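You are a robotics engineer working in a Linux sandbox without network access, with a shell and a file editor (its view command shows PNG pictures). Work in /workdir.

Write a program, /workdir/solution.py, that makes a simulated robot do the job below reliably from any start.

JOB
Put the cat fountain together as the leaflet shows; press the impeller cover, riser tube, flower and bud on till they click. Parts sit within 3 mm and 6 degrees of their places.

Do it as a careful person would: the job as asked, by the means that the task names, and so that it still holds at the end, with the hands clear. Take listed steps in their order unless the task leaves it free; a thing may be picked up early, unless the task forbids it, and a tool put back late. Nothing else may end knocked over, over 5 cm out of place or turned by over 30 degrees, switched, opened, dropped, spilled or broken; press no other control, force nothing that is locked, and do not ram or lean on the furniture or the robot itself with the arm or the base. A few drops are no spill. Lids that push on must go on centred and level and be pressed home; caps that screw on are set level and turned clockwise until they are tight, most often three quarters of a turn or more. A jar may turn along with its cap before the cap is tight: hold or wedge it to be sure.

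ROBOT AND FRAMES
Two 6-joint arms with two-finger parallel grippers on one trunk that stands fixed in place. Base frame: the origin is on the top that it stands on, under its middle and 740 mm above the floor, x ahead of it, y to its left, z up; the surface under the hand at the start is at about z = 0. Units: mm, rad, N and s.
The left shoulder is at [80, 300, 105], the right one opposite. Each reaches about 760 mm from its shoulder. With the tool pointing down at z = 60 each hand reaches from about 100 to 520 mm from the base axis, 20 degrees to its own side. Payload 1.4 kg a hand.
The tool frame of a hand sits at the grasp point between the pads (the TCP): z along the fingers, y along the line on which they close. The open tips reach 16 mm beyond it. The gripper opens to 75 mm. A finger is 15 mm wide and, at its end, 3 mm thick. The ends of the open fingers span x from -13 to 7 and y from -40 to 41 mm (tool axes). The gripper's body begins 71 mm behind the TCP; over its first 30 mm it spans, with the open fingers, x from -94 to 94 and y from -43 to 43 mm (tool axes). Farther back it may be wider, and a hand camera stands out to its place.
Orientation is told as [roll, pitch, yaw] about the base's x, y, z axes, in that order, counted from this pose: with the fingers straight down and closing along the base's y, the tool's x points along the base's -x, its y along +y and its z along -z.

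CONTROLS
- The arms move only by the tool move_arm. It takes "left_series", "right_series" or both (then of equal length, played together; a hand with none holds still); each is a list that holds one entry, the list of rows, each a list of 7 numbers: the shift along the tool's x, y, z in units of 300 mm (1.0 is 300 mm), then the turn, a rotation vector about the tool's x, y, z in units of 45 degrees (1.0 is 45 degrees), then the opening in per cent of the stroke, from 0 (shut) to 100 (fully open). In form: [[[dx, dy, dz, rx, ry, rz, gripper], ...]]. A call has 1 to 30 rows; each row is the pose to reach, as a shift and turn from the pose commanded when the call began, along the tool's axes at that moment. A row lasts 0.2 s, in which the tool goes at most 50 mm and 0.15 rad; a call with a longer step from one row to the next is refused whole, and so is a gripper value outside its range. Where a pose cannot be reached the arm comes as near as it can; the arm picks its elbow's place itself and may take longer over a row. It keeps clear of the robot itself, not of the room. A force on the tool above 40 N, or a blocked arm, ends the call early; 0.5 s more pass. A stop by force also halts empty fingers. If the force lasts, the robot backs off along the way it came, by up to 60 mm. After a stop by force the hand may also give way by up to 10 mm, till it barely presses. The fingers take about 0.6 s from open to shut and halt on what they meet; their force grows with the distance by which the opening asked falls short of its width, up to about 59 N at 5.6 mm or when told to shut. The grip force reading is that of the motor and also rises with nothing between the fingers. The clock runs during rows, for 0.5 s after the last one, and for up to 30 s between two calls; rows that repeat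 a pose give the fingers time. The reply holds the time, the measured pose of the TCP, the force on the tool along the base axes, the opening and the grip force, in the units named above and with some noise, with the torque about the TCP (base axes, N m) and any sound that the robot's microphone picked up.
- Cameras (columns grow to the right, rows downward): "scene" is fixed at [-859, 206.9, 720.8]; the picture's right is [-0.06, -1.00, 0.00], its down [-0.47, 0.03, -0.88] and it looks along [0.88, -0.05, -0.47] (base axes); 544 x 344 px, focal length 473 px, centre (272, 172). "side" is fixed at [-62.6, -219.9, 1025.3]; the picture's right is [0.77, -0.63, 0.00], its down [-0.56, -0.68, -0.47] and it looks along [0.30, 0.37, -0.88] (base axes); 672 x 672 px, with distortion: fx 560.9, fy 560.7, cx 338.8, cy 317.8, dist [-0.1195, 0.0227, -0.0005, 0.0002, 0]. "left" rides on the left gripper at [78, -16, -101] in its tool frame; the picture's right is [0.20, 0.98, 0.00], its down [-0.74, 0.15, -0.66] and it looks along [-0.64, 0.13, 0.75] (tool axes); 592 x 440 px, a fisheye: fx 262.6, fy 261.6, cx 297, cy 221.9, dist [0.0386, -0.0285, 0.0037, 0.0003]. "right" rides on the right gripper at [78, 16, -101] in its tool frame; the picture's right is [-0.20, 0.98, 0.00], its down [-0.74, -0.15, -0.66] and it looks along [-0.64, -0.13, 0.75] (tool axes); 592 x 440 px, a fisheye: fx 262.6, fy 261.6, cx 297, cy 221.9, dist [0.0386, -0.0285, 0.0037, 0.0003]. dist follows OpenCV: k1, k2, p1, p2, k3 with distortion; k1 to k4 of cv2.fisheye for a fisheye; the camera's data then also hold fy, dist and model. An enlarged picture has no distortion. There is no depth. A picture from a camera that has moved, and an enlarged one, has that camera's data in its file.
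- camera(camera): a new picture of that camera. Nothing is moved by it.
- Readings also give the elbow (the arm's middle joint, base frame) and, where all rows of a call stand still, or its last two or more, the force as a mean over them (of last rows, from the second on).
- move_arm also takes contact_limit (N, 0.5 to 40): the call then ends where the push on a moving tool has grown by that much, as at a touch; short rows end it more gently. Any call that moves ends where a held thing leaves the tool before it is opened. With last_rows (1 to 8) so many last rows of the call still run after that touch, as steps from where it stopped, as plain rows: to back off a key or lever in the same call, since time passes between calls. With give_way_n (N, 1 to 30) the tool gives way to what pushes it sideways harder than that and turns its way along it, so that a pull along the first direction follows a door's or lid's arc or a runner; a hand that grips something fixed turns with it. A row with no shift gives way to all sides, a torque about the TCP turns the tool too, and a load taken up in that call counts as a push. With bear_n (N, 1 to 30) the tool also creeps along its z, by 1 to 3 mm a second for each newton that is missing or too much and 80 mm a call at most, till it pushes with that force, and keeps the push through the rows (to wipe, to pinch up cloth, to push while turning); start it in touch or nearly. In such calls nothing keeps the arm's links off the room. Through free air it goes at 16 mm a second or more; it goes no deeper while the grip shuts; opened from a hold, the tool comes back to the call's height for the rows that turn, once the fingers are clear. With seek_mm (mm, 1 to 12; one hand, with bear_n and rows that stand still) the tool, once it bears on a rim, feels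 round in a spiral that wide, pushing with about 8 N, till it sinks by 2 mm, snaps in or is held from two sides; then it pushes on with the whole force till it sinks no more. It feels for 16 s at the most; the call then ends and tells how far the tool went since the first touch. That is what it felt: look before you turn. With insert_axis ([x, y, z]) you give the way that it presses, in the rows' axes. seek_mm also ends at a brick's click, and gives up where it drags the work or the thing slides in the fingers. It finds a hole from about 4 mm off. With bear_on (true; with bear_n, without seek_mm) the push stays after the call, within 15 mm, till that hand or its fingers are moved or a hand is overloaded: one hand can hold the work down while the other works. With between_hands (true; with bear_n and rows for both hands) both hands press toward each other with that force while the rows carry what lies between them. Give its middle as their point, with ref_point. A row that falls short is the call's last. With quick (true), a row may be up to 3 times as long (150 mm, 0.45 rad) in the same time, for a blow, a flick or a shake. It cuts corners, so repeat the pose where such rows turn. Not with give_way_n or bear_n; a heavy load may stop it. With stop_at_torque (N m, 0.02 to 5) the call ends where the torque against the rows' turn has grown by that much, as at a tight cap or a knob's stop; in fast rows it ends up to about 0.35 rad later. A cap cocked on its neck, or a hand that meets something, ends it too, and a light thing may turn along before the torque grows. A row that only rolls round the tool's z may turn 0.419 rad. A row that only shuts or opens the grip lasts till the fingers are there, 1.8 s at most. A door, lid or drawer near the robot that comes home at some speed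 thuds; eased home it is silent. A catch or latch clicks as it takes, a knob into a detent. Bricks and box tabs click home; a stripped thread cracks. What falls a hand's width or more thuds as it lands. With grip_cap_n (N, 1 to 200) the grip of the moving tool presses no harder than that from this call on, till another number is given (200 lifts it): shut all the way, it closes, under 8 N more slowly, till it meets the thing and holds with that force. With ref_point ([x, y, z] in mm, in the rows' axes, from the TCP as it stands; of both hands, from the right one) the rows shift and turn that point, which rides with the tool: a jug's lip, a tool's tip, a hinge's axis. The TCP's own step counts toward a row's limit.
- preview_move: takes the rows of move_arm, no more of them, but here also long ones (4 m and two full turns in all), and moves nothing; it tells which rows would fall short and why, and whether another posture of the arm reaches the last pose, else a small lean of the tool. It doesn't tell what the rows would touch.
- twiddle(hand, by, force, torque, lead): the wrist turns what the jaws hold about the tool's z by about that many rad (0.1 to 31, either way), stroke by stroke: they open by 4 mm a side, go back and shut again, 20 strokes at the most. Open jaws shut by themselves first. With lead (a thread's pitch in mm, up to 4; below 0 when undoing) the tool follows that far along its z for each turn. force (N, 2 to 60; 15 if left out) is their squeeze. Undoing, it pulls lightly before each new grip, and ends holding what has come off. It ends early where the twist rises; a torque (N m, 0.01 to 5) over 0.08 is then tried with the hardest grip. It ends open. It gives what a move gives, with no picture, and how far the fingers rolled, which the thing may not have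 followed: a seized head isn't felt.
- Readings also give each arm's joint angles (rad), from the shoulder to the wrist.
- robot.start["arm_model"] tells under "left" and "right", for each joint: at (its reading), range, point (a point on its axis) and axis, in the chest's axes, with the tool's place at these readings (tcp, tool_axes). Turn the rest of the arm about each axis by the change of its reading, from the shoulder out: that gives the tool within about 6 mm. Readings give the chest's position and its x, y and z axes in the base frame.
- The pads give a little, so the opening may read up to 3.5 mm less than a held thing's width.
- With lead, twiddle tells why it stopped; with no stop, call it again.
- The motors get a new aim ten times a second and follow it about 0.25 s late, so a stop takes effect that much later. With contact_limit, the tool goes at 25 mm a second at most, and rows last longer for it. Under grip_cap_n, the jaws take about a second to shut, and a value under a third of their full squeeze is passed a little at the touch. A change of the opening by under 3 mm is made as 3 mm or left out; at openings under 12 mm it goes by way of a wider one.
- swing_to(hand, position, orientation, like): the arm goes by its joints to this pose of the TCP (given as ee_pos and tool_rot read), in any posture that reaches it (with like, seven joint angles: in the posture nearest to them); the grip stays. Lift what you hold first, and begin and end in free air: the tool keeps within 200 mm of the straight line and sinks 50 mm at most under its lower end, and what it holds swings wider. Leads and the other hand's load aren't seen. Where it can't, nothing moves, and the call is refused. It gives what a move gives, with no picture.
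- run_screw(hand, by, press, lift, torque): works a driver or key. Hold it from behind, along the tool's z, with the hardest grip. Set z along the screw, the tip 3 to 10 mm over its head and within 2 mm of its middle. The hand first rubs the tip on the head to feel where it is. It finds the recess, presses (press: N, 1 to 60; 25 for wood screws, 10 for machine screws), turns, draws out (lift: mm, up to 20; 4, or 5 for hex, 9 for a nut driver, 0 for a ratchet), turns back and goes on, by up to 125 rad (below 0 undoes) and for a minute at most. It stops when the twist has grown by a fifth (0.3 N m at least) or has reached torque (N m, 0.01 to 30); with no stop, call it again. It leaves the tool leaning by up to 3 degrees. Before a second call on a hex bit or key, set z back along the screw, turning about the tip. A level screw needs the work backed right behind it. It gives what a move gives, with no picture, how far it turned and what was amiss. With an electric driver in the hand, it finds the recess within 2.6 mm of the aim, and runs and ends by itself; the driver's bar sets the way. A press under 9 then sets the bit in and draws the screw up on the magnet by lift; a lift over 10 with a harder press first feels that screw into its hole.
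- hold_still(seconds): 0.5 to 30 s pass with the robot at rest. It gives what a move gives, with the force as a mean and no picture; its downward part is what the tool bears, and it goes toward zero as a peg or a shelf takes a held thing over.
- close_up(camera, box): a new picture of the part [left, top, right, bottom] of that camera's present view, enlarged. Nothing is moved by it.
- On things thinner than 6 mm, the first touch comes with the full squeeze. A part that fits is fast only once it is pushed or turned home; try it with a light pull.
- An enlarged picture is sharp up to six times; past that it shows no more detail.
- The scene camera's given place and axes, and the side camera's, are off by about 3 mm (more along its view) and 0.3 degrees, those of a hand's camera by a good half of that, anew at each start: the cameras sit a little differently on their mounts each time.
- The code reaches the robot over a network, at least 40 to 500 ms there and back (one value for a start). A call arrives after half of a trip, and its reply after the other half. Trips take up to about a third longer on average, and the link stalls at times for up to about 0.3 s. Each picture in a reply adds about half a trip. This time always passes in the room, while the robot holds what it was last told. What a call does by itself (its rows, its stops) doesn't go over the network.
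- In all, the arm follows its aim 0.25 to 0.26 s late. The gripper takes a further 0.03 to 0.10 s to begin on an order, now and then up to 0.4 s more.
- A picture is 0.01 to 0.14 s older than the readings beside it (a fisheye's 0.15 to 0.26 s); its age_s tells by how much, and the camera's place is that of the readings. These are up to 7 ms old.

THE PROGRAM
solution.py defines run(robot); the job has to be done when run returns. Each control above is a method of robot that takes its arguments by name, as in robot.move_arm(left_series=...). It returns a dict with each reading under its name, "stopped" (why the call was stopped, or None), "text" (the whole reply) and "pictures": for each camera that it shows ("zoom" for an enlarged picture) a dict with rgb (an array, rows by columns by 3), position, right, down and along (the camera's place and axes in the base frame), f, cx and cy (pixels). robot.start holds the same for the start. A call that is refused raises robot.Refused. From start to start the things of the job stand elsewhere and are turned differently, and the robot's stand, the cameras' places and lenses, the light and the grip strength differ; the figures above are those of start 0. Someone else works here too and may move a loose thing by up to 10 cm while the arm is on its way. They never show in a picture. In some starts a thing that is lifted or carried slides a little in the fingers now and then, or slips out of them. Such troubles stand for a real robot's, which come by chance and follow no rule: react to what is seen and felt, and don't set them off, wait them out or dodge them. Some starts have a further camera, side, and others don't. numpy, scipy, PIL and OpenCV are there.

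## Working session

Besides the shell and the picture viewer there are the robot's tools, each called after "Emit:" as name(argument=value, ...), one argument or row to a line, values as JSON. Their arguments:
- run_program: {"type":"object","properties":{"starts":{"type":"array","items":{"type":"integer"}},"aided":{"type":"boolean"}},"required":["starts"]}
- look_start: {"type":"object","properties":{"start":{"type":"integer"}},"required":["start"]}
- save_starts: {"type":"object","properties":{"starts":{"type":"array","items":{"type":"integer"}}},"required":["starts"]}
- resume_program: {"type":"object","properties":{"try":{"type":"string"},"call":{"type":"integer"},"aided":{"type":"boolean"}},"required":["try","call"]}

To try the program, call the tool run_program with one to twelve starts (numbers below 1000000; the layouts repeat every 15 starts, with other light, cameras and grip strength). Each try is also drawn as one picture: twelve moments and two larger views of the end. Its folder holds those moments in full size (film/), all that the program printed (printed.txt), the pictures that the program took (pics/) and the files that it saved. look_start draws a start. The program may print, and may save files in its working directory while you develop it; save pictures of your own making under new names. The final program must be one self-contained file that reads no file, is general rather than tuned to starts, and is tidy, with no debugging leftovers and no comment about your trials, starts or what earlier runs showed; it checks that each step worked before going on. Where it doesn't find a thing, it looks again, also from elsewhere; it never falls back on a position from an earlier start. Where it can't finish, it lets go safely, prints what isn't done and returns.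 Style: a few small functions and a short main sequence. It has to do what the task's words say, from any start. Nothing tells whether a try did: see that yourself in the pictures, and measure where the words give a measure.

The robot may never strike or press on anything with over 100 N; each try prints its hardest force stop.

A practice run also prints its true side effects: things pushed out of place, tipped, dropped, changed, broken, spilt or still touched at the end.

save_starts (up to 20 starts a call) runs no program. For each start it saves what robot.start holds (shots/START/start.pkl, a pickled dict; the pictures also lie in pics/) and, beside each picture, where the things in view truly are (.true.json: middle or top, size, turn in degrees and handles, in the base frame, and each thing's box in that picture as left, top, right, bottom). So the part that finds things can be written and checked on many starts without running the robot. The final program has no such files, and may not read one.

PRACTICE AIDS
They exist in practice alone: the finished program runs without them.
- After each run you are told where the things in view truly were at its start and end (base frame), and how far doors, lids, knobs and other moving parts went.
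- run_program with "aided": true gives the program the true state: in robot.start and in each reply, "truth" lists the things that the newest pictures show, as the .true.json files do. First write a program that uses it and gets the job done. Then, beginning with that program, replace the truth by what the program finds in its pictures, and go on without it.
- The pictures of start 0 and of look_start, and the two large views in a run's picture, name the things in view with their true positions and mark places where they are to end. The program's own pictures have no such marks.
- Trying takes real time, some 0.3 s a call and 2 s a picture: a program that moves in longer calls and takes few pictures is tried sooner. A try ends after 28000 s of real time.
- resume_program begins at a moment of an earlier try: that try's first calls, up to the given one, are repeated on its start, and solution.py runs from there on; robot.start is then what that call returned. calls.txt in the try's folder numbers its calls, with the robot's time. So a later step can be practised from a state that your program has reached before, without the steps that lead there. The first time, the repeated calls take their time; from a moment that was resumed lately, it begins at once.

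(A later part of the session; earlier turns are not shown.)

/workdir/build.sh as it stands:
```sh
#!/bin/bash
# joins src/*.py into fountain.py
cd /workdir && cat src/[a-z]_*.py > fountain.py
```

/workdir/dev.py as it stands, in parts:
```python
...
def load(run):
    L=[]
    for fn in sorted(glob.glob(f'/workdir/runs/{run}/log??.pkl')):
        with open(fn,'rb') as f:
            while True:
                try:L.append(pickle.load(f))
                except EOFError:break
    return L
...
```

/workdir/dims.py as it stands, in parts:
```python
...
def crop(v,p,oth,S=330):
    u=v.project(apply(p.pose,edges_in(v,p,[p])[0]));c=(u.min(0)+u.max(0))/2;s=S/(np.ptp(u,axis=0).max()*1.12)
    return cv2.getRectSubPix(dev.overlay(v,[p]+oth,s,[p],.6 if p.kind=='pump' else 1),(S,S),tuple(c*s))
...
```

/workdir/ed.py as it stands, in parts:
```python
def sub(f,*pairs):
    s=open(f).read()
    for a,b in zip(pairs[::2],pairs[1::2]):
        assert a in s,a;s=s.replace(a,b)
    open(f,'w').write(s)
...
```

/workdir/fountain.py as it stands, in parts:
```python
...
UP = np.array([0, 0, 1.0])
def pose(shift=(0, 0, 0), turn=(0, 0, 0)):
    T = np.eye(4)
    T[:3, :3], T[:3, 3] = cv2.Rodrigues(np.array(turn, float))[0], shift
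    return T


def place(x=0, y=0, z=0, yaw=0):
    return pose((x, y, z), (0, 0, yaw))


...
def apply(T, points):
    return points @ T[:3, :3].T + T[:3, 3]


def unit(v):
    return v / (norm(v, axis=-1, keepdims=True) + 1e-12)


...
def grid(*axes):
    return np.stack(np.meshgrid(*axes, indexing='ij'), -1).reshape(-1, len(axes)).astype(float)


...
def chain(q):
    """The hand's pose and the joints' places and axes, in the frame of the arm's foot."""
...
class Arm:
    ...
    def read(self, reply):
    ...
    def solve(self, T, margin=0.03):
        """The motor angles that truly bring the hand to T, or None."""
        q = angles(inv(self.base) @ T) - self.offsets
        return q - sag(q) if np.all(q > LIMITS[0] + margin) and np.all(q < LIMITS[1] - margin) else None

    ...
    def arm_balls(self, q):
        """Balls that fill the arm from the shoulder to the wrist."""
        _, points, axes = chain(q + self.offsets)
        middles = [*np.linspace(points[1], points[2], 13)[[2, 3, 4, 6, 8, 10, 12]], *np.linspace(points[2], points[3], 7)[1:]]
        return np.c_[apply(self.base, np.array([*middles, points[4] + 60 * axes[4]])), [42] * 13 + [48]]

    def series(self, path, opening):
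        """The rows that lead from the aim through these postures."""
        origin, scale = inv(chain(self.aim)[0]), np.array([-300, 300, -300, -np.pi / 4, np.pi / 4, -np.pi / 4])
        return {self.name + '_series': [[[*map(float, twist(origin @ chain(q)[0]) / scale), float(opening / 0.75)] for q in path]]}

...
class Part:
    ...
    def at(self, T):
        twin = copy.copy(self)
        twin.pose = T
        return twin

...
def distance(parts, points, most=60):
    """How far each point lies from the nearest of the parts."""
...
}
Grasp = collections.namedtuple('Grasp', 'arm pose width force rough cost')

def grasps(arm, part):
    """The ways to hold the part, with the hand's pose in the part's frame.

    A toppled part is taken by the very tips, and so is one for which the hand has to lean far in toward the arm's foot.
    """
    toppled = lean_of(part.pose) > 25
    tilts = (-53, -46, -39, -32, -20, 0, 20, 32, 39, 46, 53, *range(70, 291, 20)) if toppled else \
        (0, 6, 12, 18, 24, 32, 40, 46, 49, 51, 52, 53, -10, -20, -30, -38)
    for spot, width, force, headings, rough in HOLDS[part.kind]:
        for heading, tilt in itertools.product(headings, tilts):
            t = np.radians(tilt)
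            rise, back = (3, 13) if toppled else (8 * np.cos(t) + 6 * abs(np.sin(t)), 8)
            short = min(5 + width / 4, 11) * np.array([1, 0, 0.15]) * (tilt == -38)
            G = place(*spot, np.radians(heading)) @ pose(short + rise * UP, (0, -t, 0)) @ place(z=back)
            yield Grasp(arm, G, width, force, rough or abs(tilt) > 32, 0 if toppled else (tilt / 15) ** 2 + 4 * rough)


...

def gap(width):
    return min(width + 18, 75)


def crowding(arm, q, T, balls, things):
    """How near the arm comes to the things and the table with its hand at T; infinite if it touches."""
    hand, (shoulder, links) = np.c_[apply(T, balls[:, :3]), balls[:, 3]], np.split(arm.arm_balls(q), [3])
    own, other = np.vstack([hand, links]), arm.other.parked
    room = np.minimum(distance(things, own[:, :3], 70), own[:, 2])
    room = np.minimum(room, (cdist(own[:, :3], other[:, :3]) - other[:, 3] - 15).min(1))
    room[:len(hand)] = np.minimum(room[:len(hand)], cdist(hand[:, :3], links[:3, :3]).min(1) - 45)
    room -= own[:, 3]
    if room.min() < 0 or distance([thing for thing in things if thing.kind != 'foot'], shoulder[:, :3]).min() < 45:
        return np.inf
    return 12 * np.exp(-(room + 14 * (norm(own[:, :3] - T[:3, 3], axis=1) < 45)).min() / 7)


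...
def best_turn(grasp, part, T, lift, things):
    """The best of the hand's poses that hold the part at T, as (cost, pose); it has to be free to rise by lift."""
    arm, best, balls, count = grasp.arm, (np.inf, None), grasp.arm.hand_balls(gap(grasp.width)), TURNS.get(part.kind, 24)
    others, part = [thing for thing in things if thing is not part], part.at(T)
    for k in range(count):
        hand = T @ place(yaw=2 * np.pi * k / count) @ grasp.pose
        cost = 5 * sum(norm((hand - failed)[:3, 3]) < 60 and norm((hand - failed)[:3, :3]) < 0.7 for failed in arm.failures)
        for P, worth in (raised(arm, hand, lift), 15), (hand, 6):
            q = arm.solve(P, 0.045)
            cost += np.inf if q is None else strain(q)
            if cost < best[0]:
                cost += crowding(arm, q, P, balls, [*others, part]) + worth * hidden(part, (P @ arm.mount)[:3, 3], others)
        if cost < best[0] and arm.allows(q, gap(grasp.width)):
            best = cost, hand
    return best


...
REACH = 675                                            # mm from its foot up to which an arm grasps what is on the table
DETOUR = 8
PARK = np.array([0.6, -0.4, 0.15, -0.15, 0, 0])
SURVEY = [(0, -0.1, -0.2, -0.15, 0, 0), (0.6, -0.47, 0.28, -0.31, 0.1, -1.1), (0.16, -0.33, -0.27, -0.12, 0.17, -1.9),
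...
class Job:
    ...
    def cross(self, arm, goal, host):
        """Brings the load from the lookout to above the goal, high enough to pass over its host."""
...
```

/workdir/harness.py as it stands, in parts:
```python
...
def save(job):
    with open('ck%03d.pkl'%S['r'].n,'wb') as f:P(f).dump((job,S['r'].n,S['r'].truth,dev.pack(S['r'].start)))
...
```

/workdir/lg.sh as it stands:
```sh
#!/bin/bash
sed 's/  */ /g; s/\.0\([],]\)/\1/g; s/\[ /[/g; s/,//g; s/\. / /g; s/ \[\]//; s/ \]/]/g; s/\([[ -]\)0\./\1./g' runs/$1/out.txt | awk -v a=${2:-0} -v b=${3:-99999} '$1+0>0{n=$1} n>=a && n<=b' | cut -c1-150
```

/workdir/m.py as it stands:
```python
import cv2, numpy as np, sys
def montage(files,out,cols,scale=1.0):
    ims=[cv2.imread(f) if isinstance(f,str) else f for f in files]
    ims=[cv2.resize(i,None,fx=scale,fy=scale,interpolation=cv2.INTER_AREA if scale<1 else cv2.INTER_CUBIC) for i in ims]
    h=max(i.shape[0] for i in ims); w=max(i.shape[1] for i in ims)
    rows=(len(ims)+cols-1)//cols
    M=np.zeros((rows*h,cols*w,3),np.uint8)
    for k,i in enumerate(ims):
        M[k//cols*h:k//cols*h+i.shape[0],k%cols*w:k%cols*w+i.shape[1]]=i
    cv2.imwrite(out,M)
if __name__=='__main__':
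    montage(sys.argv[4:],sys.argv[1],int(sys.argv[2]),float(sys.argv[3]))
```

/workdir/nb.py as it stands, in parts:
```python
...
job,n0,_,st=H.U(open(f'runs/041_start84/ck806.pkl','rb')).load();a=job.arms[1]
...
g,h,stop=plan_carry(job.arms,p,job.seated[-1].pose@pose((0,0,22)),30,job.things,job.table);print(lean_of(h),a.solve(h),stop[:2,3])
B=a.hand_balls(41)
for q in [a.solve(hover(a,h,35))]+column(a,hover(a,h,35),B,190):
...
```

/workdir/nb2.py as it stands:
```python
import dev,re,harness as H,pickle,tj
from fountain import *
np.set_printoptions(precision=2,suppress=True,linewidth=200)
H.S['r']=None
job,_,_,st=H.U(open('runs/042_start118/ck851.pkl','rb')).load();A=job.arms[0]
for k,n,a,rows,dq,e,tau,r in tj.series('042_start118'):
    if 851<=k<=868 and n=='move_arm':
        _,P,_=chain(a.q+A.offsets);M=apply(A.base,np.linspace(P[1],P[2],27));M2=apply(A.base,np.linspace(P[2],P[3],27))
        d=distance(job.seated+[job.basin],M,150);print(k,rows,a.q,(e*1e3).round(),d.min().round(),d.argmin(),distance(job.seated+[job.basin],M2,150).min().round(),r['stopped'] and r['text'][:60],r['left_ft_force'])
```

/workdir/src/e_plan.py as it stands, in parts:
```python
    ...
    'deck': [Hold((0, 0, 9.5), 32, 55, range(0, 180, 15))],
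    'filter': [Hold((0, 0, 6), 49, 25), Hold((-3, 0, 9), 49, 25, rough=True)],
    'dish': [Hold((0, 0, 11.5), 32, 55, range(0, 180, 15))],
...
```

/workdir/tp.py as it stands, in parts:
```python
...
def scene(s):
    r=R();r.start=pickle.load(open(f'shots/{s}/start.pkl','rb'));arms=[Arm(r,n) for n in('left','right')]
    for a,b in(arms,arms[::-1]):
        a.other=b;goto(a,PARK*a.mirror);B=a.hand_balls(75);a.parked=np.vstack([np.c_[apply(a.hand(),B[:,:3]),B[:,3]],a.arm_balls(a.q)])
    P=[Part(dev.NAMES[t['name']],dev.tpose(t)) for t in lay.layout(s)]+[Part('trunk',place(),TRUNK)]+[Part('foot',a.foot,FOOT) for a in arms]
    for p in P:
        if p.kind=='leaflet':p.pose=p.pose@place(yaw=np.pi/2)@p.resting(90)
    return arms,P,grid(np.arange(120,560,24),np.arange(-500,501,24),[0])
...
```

```bash
cd /workdir && sed -i 's/ck851/ck840/' nb2.py && OMP_NUM_THREADS=1 python nb2.py
```

```text
852 20 [-0.81  0.74 -0.76 -0.54 -0.02  0.03] [ -9.  20.  10. -32.  -2.   7.] 44.0 3 150.0 None [-10.8, 12.8, -5.5]
854 9 [-0.81  0.71 -0.37 -0.89 -0.02  0.03] [ -2.  20.   9. -11.   4.   2.] 45.0 3 150.0 None [2.1, -1.1, 2.6]
856 8 [-0.81  0.72 -0.29 -1.   -0.02  0.03] [ -1.  23.  24. -22.   7. -10.] 45.0 3 150.0 None [-1.6, 0.5, 3.5]
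858 1 [-0.81  0.72 -0.29 -1.   -0.02  0.03] [-0. -2. -2. -2.  2. -1.] 45.0 3 150.0 None [1.9, -1.5, 1.1]
859 2 [-0.81  0.73 -0.29 -1.   -0.02  0.03] [ 0. 10. -2. -2.  1. -1.] 45.0 3 150.0 None [-1.8, 2.1, 1.0]
860 2 [-0.81  0.73 -0.29 -1.   -0.02  0.03] [-1.  6. -1. -3.  1. -1.] 44.0 3 150.0 None [-4.1, 5.6, -0.6]
861 2 [-0.81  0.73 -0.29 -1.   -0.02  0.03] [-2.  2. -2. -2.  2. -2.] 44.0 3 150.0 None [-3.0, 1.5, 0.3]
862 2 [-0.81  0.74 -0.29 -1.   -0.02  0.03] [-1. -2. -1. -2.  3. -1.] 44.0 3 150.0 None [-4.7, 6.0, -2.2]
863 2 [-0.81  0.74 -0.29 -1.   -0.02  0.03] [-1. -2. -1. -3.  2. -1.] 44.0 3 150.0 None [-1.0, -0.7, 0.2]
864 8 [-0.81  0.73 -0.32 -0.97 -0.02  0.03] [  2. -46. -80.  93.  -2.  -3.] 44.0 3 150.0 time_s: 1149.5
left_ee_pos: [425.6, -90.0, 31.6]
left_tool_r [1.5, -2.6, 0.9]
865 30 [ 0.34 -0.23  0.04 -0.23  0.    0.01] [  54.   21. -141.  120.  -44.  -41.] 58.0 0 150.0 None [4.1, -0.3, 5.0]
866 7 [ 0.6  -0.41  0.15 -0.15  0.01  0.  ] [  74.   44. -136.  104.  -52.  -58.] 62.0 0 150.0 None [4.4, 0.6, 4.4]
```

View /workdir/runs/042_start118/film/10_1136s.png

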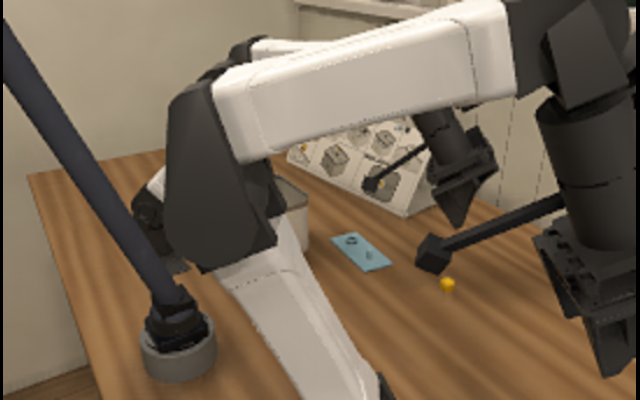

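```bash
cd /workdir && cat > nb2.py <<'EOF'
import dev,re,harness as H,pickle,tj,glob
from fountain import *
np.set_printoptions(precision=2,suppress=True,linewidth=200)
H.S['r']=None
for run in '042_start118','042_start103','042_start110':
  cks=sorted((int(re.findall(r'ck(\d+)',c)[0]),c) for c in glob.glob(f'runs/{run}/ck*.pkl'));out={}
  for k,n,a,rows,dq,e,tau,r in tj.series(run):
    if cks and k>cks[0][0]:job=H.U(open(cks.pop(0)[1],'rb')).load()[0];A=job.arms[0]
    if k>50 and n=='move_arm' and a.name=='left':
        _,P,X=chain(a.q+A.offsets);u=unit(P[2]-P[1]);L=np.eye(4);L[:3,:3]=np.c_[u,X[1],np.cross(X[1],u)];L[:3,3]=P[1];L=A.base@L
        G=grid(np.arange(0,200,5),np.arange(-40,41,5),[29]);d=distance(job.seated+[job.basin],apply(L,G),150)
        key=len(job.seated);v=(round(d.min()),k,tuple(G[d.argmin()][:2].astype(int).tolist()),tuple(a.q[:2].round(2).tolist()))
        out[key]=min(out.get(key,v),v)
  print(run,{k:v for k,v in out.items() if v[0]<25})
EOF
OMP_NUM_THREADS=1 python nb2.py; python - <<'EOF'
from PIL import Image
import glob
f=sorted(glob.glob('/workdir/shots/13/pics/*side.png')+glob.glob('/workdir/shots/13/pics/*scene.png'));print(f)
im=Image.open('/workdir/start0/pics/000_side.png').crop((60,200,380,480)).resize((800,700),Image.LANCZOS);im.save('/workdir/v/a.png')
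EOF
```

```text
042_start118 {0: (15, 57, (5, -40), (0.56, 0.39)), 1: (16, 209, (5, -40), (0.08, 0.31)), 2: (19, 251, (5, -40), (0.68, 0.56)), 3: (23, 309, (5, -40), (0.75, 0.74)), 4: (16, 368, (20, 30), (-0.66, 0.57)), 5: (17, 468, (0, 40), (-0.84, -0.07)), 6: (7, 555, (25, 40), (-0.86, 0.85)), 7: (8, 666, (20, 40), (-0.9, 0.73)), 8: (11, 720, (0, 40), (-1.17, 0.21)), 9: (21, 817, (0, -20), (-0.16, -0.15)), 10: (4, 852, (30, 40), (-0.81, 0.74))}
042_start103 {0: (16, 59, (5, -40), (0.56, 0.4)), 1: (16, 139, (5, -40), (0.08, 0.33)), 2: (20, 182, (10, -40), (0.69, 0.59)), 3: (24, 242, (5, -40), (0.75, 0.78)), 4: (17, 307, (20, 30), (-0.66, 0.59)), 5: (17, 405, (0, 40), (-0.88, -0.1)), 6: (7, 497, (25, 40), (-0.86, 0.84)), 7: (8, 576, (20, 40), (-0.9, 0.73)), 8: (12, 633, (0, 40), (-1.2, 0.25)), 9: (21, 712, (0, -20), (-0.16, -0.15)), 10: (9, 782, (0, 40), (-1.18, 0.17))}
042_start110 {0: (10, 118, (20, -40), (0.42, 0.69)), 2: (19, 224, (15, -40), (0.04, 0.48)), 3: (16, 320, (0, -40), (0.34, 0.16)), 4: (7, 371, (30, 40), (-0.69, 0.83)), 5: (15, 444, (0, -40), (0.48, 0.08)), 7: (9, 622, (25, 40), (-1.01, 0.8)), 8: (20, 691, (0, 40), (-1.31, 0.26)), 9: (18, 775, (0, 40), (-0.62, -0.34)), 10: (3, 823, (35, 40), (-1.04, 0.88))}
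['/workdir/shots/13/pics/000_scene.png', '/workdir/shots/13/pics/000_side.png']
```

View /workdir/v/a.png

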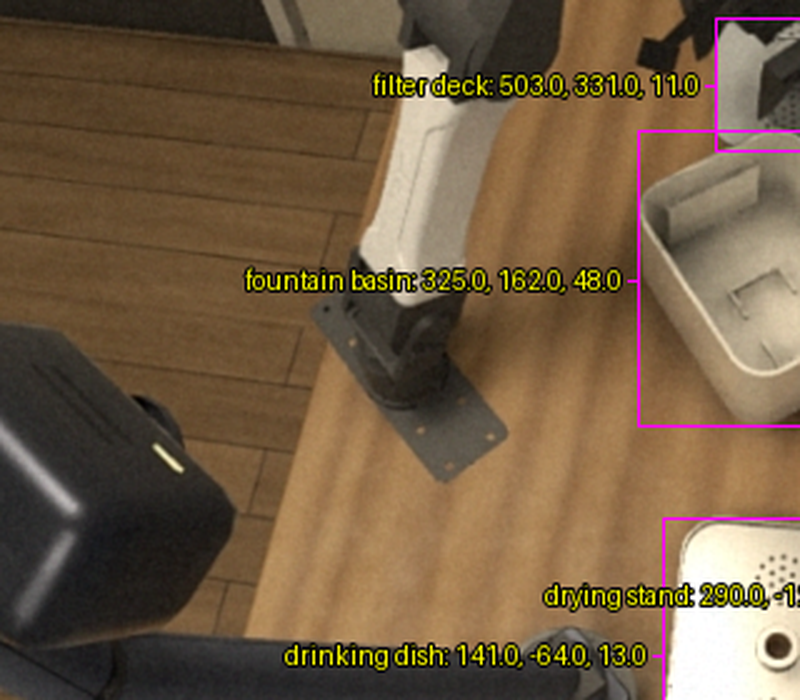

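```bash
cd /workdir && sed -i 's/np.arange(-40,41,5),\[29\]/[0],[0]/; s/v\[0\]<25/v[0]<54/' nb2.py && OMP_NUM_THREADS=1 python nb2.py; for r in 103 110 118; do ./lg.sh 042_start$r | grep == | sed 's/ == / /; s/ False//; s/ left / L/; s/ right / R/; s/\.0//; s/ \[.*\]/>/' | tr '\n' ';'; echo; done
```

```text
042_start118 {0: (52, 87, (15, 0), (-0.55, 0.46)), 2: (53, 265, (0, 0), (-0.3, -0.24)), 4: (49, 370, (25, 0), (-0.65, 0.62)), 6: (48, 560, (30, 0), (-0.85, 0.85)), 7: (51, 666, (25, 0), (-0.9, 0.73)), 9: (51, 818, (0, 0), (-0.54, -0.28)), 10: (44, 852, (35, 0), (-0.81, 0.74))}
042_start103 {4: (50, 309, (25, 0), (-0.65, 0.61)), 6: (48, 499, (30, 0), (-0.85, 0.84)), 7: (51, 576, (25, 0), (-0.9, 0.73)), 9: (51, 719, (0, 0), (-0.47, -0.33)), 10: (51, 798, (0, 0), (-0.48, -0.3))}
042_start110 {4: (48, 371, (40, 0), (-0.69, 0.83)), 10: (51, 823, (45, 0), (-1.04, 0.88))}
58 pump L12>;86 pump L12;138 impeller L6;181 cover L24;241 sleeve L12;306 tube L6;390 deck L6;450 filter R40>;485 filter L6;541 filter R52>;569 filter L12;632 dish L6;691 flower L12;746 bud R6>;779 bud L12;
58 pump L12;117 pump L6;166 impeller L;219 cover L;301 sleeve L10;370 tube L12;439 deck L6;487 filter R18;574 filter R6>;616 filter L;690 dish L6;744 flower L12;822 bud L24;
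56 pump L12>;122 pump L12>;150 pump L12;208 impeller L6;250 cover L24;308 sleeve L12;367 tube L6;455 deck L6;510 filter R40>;548 filter L6;636 filter R52>;663 filter L12;719 dish L12;801 flower L12;851 bud L32;910 bud L12;
```

```bash
cd /workdir && cat > e1.py <<'EOF'
from ed import *
sub('src/b_arm.py','''13)[[2, 3, 4, 6, 8, 10, 12]], *np''','''25)[[3, 5, 8, 12, 16, 20, 24]], *np''')
sub('src/e_plan.py','''    if room.min() < 0 or distance([thing for thing in things if thing.kind != 'foot'], shoulder[:, :3]).min() < 45:
        return np.inf
    return 12 * np.exp(-(room + 14 * (norm(own[:, :3] - T[:3, 3], axis=1) < 45)).min() / 7)''',
'''    at_shoulder = distance([thing for thing in things if thing.kind != 'foot'], shoulder[:, :3]).min() - 46.5
    if min(room.min(), at_shoulder) < 0:
        return np.inf
    return 12 * np.exp(-(room + 14 * (norm(own[:, :3] - T[:3, 3], axis=1) < 45)).min() / 7) + 5 * np.exp(-at_shoulder / 1.5)''',
"'arm pose width force rough cost')","'arm pose aside width force rough cost')",
'''    A toppled part is taken by the very tips, and so is one for which the hand has to lean far in toward the arm's foot.
''','''    A toppled part is taken by the very tips. Close to the arm's foot the hand leans far inward and stands aside,
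    so that one finger sweeps the part to the other.
''',
'46, 49, 51, 52, 53, -10, -20, -30, -38)','46, 49, 51, 52, 53, -10, -20, -30, INWARD)',
'''            short = min(5 + width / 4, 11) * np.array([1, 0, 0.15]) * (tilt == -38)
            G = place(*spot, np.radians(heading)) @ pose(short + rise * UP, (0, -t, 0)) @ place(z=back)
            yield Grasp(arm, G, width, force, rough or abs(tilt) > 32, 0 if toppled else (tilt / 15) ** 2 + 4 * rough)
''','''            G = place(*spot, np.radians(heading)) @ pose((3, 0, rise + 1.6) if tilt == INWARD else rise * UP, (0, -t, 0))
            for aside in (34.5 - width / 2, width / 2 - 34.5) if tilt == INWARD else [0]:
                yield Grasp(arm, G @ place(z=back), aside, width, force, rough or abs(tilt) > 32,
                            0 if toppled else (tilt / 15) ** 2 + 4 * rough)
''',
'''def gap(width):
    return min(width + 18, 75)''','''def gap(grasp):
    return min(grasp.width + 18 + 2 * abs(grasp.aside), 75)''',
'''    others, part = [thing for thing in things if thing is not part], part.at(T)
''','''    others, aside, part = [thing for thing in things if thing is not part], place(y=grasp.aside * (T is part.pose)), part.at(T)
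''','''count) @ grasp.pose
''','''count) @ grasp.pose @ aside
''','DETOUR = 8\n','INWARD = -38                                           # degrees, the farthest that a hand leans toward its own foot\nDETOUR = 8\n')
import re
for f in 'src/e_plan.py','src/g_act.py','tp.py':
    s=open(f).read();s=re.sub(r'gap\(([a-z.]+)\.width\)',r'gap(\1)',s);open(f,'w').write(s)
EOF
PYTHONPATH=. python e1.py && ./build.sh && grep -c "gap(" fountain.py; sed -i '/^for run,ck,kind/,$d; s/hand_balls(41)/hand_balls(75)/' nb.py; cat >> nb.py <<'EOF'
print();print(norm(apply(chain(a.solve(h))[0],np.array([4,0,29]))[:2]),g.aside,crowding(a,a.solve(h),h,B,job.things))
EOF
OMP_NUM_THREADS=1 python nb.py; ls runs/042_start129/ck9* runs/042_start129/ck10*  runs/042_start114/ck9* runs/042_start114/ck10*; grep -c preview runs/042_start129/calls.txt
```

```text
6
runs/042_start114/ck1064.pkl
runs/042_start114/ck941.pkl
runs/042_start129/ck1042.pkl
runs/042_start129/ck1088.pkl
runs/042_start129/ck1089.pkl
runs/042_start129/ck917.pkl
514Traceback (most recent call last):
  File "/workdir/nb.py", line 6, in <module>
    job,n0,_,st=H.U(open(f'runs/041_start84/ck806.pkl','rb')).load();a=job.arms[1]
                ~~~~~~~~~~~~~~~~~~~~~~~~~~~~~~~~~~~~~~~~~~~~~~~~~~^^
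TypeError: Grasp.__new__() missing 1 required positional argument: 'cost'
```

```bash
cd /workdir && cat > e1.py <<'EOF'
from ed import *
sub('src/e_plan.py',"'arm pose aside width force rough cost')","'arm pose width force rough cost aside', defaults=(0,))",
'''yield Grasp(arm, G @ place(z=back), aside, width, force, rough or abs(tilt) > 32,
                            0 if toppled else (tilt / 15) ** 2 + 4 * rough)''','''yield Grasp(arm, G @ place(z=back), width, force, rough or abs(tilt) > 32,
                            0 if toppled else (tilt / 15) ** 2 + 4 * rough, aside)''')
EOF
PYTHONPATH=. python e1.py && ./build.sh; OMP_NUM_THREADS=1 python nb.py; OMP_NUM_THREADS=1 python tp.py 5 13 9 3 & OMP_NUM_THREADS=1 python tp.py 0 12 14; wait
```

```text
37.98596532268301 [-0.91  0.24  0.77 -0.38  0.21 -0.3 ] [ 144. -156.]
[ 179. -357.   56.] 38 49;[ 179. -357.   71.] 38 50;[ 179. -357.   86.] 38 51;[ 179. -357.  101.] 34 45;[ 179. -357.  116.] 30 37;[ 179. -357.  131.] 28 28;[ 179. -357.  146.] 29 17;[ 179. -357.  161.] 37 -2;
118.11789602588861 23.0 8.876573539867088
5 pu:L12 im:L0 co:L0 sl:L10 tu:L12 de:L6(90 28 0) fi:R0>L6 fi:R18 di:L6(138 28 0) fl:L12(15 28 0) bu:L24 25s 231
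0 DRAG flower 56 117 pu:L40>L0 im:L6 co:L18 sl:L40>L0 tu:L10 de:L6(120 28 0) fi:R18 fi:L24 di:L6(94 28 6) fl:L40>L12(15 28 0) bu:R0>L12 38s 234
12 pu:L6>L0 im:R12 co:L0 sl:L6 tu:R12 de:L6(87 28 0) fi:R18 fi:R6 di:L18(94 28 0) fl:L12(15 28 0) bu:R20 19s 379
13 pu:L12>L12 im:L6 co:L18 sl:L12 tu:L6 de:L6(94 28 0) fi:R32>L18 fi:R49>L0 di:L6(105 28 0) fl:L12(15 28 0) bu:R6>L12 43s 568
9 pu:L0 im:R12 co:L10 sl:L24>L0 tu:L12 de:L12(106 28 0) fi:R18 fi:R18 di:L12(106 28 0) fl:L51>L12(15 28 0) bu:R30 28s 789
14 DRAG flower 56 94 pu:L32>L0 im:R24>L0 co:L0 sl:L49>L0 tu:L12 de:L12(84 28 6) fi:L6 fi:R24>L12 di:L12(84 28 6) fl:L40>L12(21 18 0) bu:L12 40s 731
3 pu:L12>L0 im:L0 co:L10 sl:L0 tu:R18 de:L6(90 28 0) fi:R18 fi:R24 di:L12(120 28 0) fl:L12(15 28 0) bu:R32 22s 944
```

```bash
cd /workdir && ./lg.sh 042_start102 397 470 | cut -c1-125 | grep -v "sink" | head -50
```

```text
397 off [1.2 .1 1.6 -.3 .2 .1]
397 == filter right 6.0 False
402 fit filter .74 moved [-1 2.4 -.1 .1 .1 -0] err [.6 -0 -1.1] true [422 -440 8] 0
404 fit filter .72 moved [-.6 -.6 -2.1 0 -.1 0] err [-.1 -.6 -3.3] true [422 -440 8] 0
406 at [.3 -.5 -.5]
407 gripped 48.1
413 fit filter .72 moved [.1 -1.5 2.8 -.2 -.1 .2] err [1.6 .7 -.5] true [251 22 124] 0
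413 fit filter .71 moved [.1 -1.6 2.8 -.3 0 1.1] err [1.6 .7 -.5] true [251 22 124] 0
413 held [1.1 -1.2 2.7 -.1 -.2 .2]
414 fit basin .69 moved [.3 2.2 2.6 .2 .3 -0] err [1.8 -.8 18.2] true [245 77 48] 0
415 fit deck .8 moved [.4 0 .1 -0 .2 -.2] err [2 -.2 .2] true [245 76 77] 0
418 fit filter .72 moved [-.1 -0 -.1 .1 .1 -.1] err [1.6 .5 -1.7] true [253 22 91] 0
418 fit filter .72 moved [-.1 -.1 -.2 .1 -0 -.5] err [1.6 .6 -1.8] true [253 22 91] 0
418 held [-.1 -.1 -.1 0 .1 -.1]
419 fit deck .74 moved [0 .3 -.9 .1 -0 .1] err [1.8 -.2 -.7] true [245 76 77] 0
426 dip [0 .] 0 [-.3 -.2 -1.8] .47 [-2.9 -5.3 .7]
428 dip [0 .] 5 [-.1 -.1 -2.1] .15 [-2.2 -1.9 2.3]
430 dip [0 .] 9 [.7 .3 -2] .22 [-1.4 -2.3 2.6]
431 fit filter .79 moved [.1 .1 -0 -0 -.1 -0] err [1.3 .6 -1.5] true [253 22 82] 0
431 fit filter .79 moved [.1 .1 0 -0 -.1 .1] err [1.3 .6 -1.5] true [253 22 82] 0
431 held [.1 .1 -0 0 -.1 -0]
438 dip [0 .] 0 [-.1 .4 -1.8] .18 [-2.5 -2.3 1.8]
439 dip [0 .] 5 [.2 .6 -1.9] .18 [-2.7 -4.5 2]
440 dip [0 .] 9 [1.2 .7 -2.3] .36 [-3.6 -6 1.8]
441 fit filter .74 moved [-.1 .1 .3 .1 .1 -.1] err [1.8 .8 -1.6] true [253 22 82] 0
441 fit filter .74 moved [-.3 .3 .5 .2 .2 -.2] err [1.8 .6 -1.3] true [253 22 82] 0
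441 held [-.1 0 .3 0 .1 -.1]
448 dip [.1 -1.2] 0 [.7 1.1 -1.6] .28 [-3 -3.9 1.9]
449 dip [.1 -1.2] 5 [.8 1.3 -1.8] .28 [-.8 -2.6 3.1]
450 dip [.1 -1.2] 9 [1.3 1.4 -1.8] .33 [-1.1 -.3 3.1]
451 fit filter .75 moved [0 -.2 -.2 0 -.1 -0] err [2.2 .8 -1.6] true [253 23 82] 0
451 fit filter .75 moved [.1 -.2 -.2 0 -.1 -.1] err [2.2 .8 -1.6] true [253 23 82] 0
451 held [.1 -.2 -.2 0 -.1 -0]
456 dip [.9 1.2] 0 [-1.4 .8 -.4] .84 [-2.7 -4.5 .5]
457 dip [.9 1.2] 5 [-.8 1 -1.6] .68 [-.8 -2.5 2.7]
459 dip [.9 1.2] 9 [-.7 .2 -1.9] .38 [-1.8 -3.1 2.2]
460 fit filter .78 moved [.1 .1 -0 -0 -.1 -0] err [1.9 .4 -1.5] true [251 22 82] 1
460 fit filter .78 moved [.1 .1 -0 -0 -.1 -.1] err [1.9 .4 -1.5] true [251 22 82] 1
460 held [-0 .1 -0 0 -.1 -0]
```

```bash
cd /workdir && ./lg.sh 042_start102 470 660 | grep -E "fit filter|fit deck|==|Setb" | awk '!s[$1]++' | sed 's/moved.*err/err/' | cut -c1-80 | tr '\n' ';'; python m.py v/a.png 3 0.6 runs/042_start102/f419_deck.jpg runs/042_start102/f431_filter.jpg runs/042_start102/f451_filter.jpg
```

```text
479 fit filter .82 err [2 .2 -1.6] true [253 21 82] 0;492 fit filter .74 err [1.7 1.3 -.8] true [253 23 82] 1;502 fit filter .8 err [1.5 .8 -.6] true [253 21 82] 1;511 fit filter .76 err [1.3 -.1 -1.5] true [255 23 82] 1;523 fit filter .75 err [1.5 1.1 -2.2] true [250 22 84] 1;531 fit filter .81 err [1.3 1.4 -1.7] true [253 17 84] 0;539 fit filter .74 err [1 .9 -1.5] true [255 23 82] 0;547 fit filter .79 err [.9 1.4 -1.8] true [251 18 84] 1;555 fit filter .82 err [1.7 .2 -1.5] true [254 21 82] 0;Setback: the filter does not go into its place;585 fit filter .71 err [2.5 -.6 -.6] true [407 13 42] 1;591 == filter left 12.0 False;597 fit filter .76 err [.8 -.6 -1.2] true [406 12 8] 0;599 fit filter .72 err [.5 -1.2 -2.4] true [406 12 8] 0;608 fit filter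 .68 err [1.2 -.1 -1.1] true [253 24 123] 0;610 fit deck .78 err [.7 .4 -.9] true [246 75 77] 0;613 fit filter .79 err [1.6 .3 -2] true [253 22 89] 0;614 fit deck .72 err [1 1.2 -1.3] true [246 75 77] 0;623 fit filter .75 err [1.2 .7 -1.2] true [253 23 78] 0;635 == filter right 24.0 False;641 fit filter .75 err [1.8 .9 -1.1] true [505 -228 8] 0;643 fit filter .72 err [.6 .2 -3.7] true [505 -228 8] 0;651 fit filter .68 err [2.6 .6 -.5] true [240 131 126] 0;653 fit deck .82 err [1.7 -.6 -.6] true [246 76 77] 0;656 fit filter .72 err [1.9 2.4 -.9] true [240 128 88] 0;657 fit deck .75 err [1.4 -.5 -.5] true [246 76 77] 0;
```

View /workdir/v/a.png

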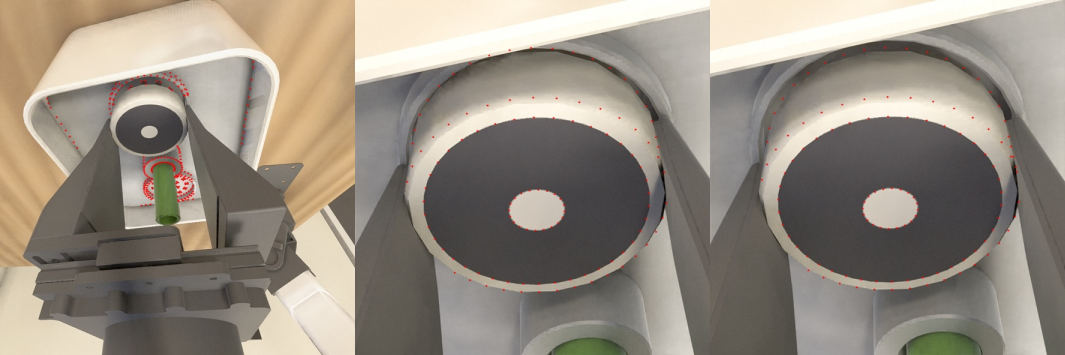

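```bash
cd /workdir && cat > gh.py <<'EOF'
import re,glob,sys,collections,numpy as np
np.set_printoptions(precision=1,suppress=True,linewidth=200)
D=collections.defaultdict(list)
def vec(s,k):return np.array(re.search(k+r' \[([^\]]*)\]',s).group(1).split(),float)
for f in sum((glob.glob(f'runs/{p}*/out.txt') for p in sys.argv[1:]),[]):
    for blk in re.split(r'(?m)^\d+ == ',open(f).read())[1:]:
        L=blk.split('\n');kind=L[0].split()[0]
        try:
            i=next(i for i,l in enumerate(L) if ' at [' in l);h=next(l for l in L if ' held ' in l)
            D[kind].append([vec(L[i-2],'err')[2],vec(L[i-1],'err')[2],vec(L[i-1],'moved')[2],vec(L[i],'at')[2],*vec(h,'held')[:3]])
        except Exception as e:pass
for k,v in D.items():
    v=np.array(v);v=v[abs(v[:,-1])<4.5];print(k,len(v),v.mean(0),v.std(0),'corr %.2f %.2f'%tuple(np.corrcoef(v.T)[-1,[1,2]]),np.percentile(v[:,-1]-v[:,3],[0,5,95,100]))
EOF
python gh.py 034 038 041 042
```

```text
pump 64 [ 1.   0.8 -0.2  0.  -0.2  0.5  0.2] [1.1 1.3 0.6 0.7 0.7 0.6 0.9] corr -0.57 -0.48 [-3.4 -1.7  1.9  2.9]
impeller 55 [ 0.8  0.7 -0.2 -0.1 -0.2  0.3  0.2] [0.9 1.  0.6 0.7 0.5 0.6 0.6] corr -0.53 -0.68 [-1.8 -1.2  1.7  2.4]
cover 49 [ 1.3  0.7 -0.6  0.  -0.1  0.6  0.3] [1.3 1.8 1.  0.7 0.6 0.7 0.7] corr -0.73 -0.74 [-2.2 -1.1  1.9  2. ]
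sleeve 60 [ 0.6  0.3 -0.3  0.2 -0.4  0.7  0.3] [1.  1.4 1.2 0.7 1.2 0.8 1.3] corr -0.33 -0.53 [-4.8 -1.7  2.8  2.9]
tube 40 [-0.2  0.3  0.5  0.1 -0.2  0.2  0.4] [1.  1.2 1.  0.7 1.  0.6 0.7] corr -0.32 -0.24 [-3.1 -2.   2.1  2.7]
deck 41 [ 1.   0.7 -0.3 -0.1 -0.2  0.5  0.3] [1.3 1.4 0.5 0.7 0.5 0.7 0.9] corr -0.34 -0.43 [-3.5 -1.4  2.1  2.6]
filter 103 [ 0.8  0.6 -0.3  0.  -0.2  0.2  0.3] [1.2 1.4 0.9 0.7 0.6 0.7 0.7] corr -0.68 -0.44 [-2.  -1.5  2.   3.2]
dish 39 [ 0.7  0.6 -0.1  0.   0.1  0.4  0.3] [1.2 1.2 0.5 0.7 0.7 0.7 0.5] corr -0.11 -0.32 [-1.8 -0.7  1.4  1.7]
flower 50 [ 0.1 -0.3 -0.4  1.4  0.6  0.7 -0.1] [1.4 1.5 0.9 0.8 1.3 0.6 0.7] corr 0.08 0.28 [-4.  -2.9 -0.4  0.6]
bud 36 [ 2.8  2.2 -0.6  0.1  0.9  0.2 -1.1] [1.2 1.5 0.9 0.7 1.  0.5 1.2] corr 0.20 0.39 [-3.8 -3.5  0.6  0.8]
```

```bash
cd /workdir && sed -i "s/'filter': \[Hold((0, 0, 6), 49, 25)/'filter': [Hold((0, 0, 8), 49, 25)/" src/e_plan.py && ./build.sh
```

```text
(no output)
```

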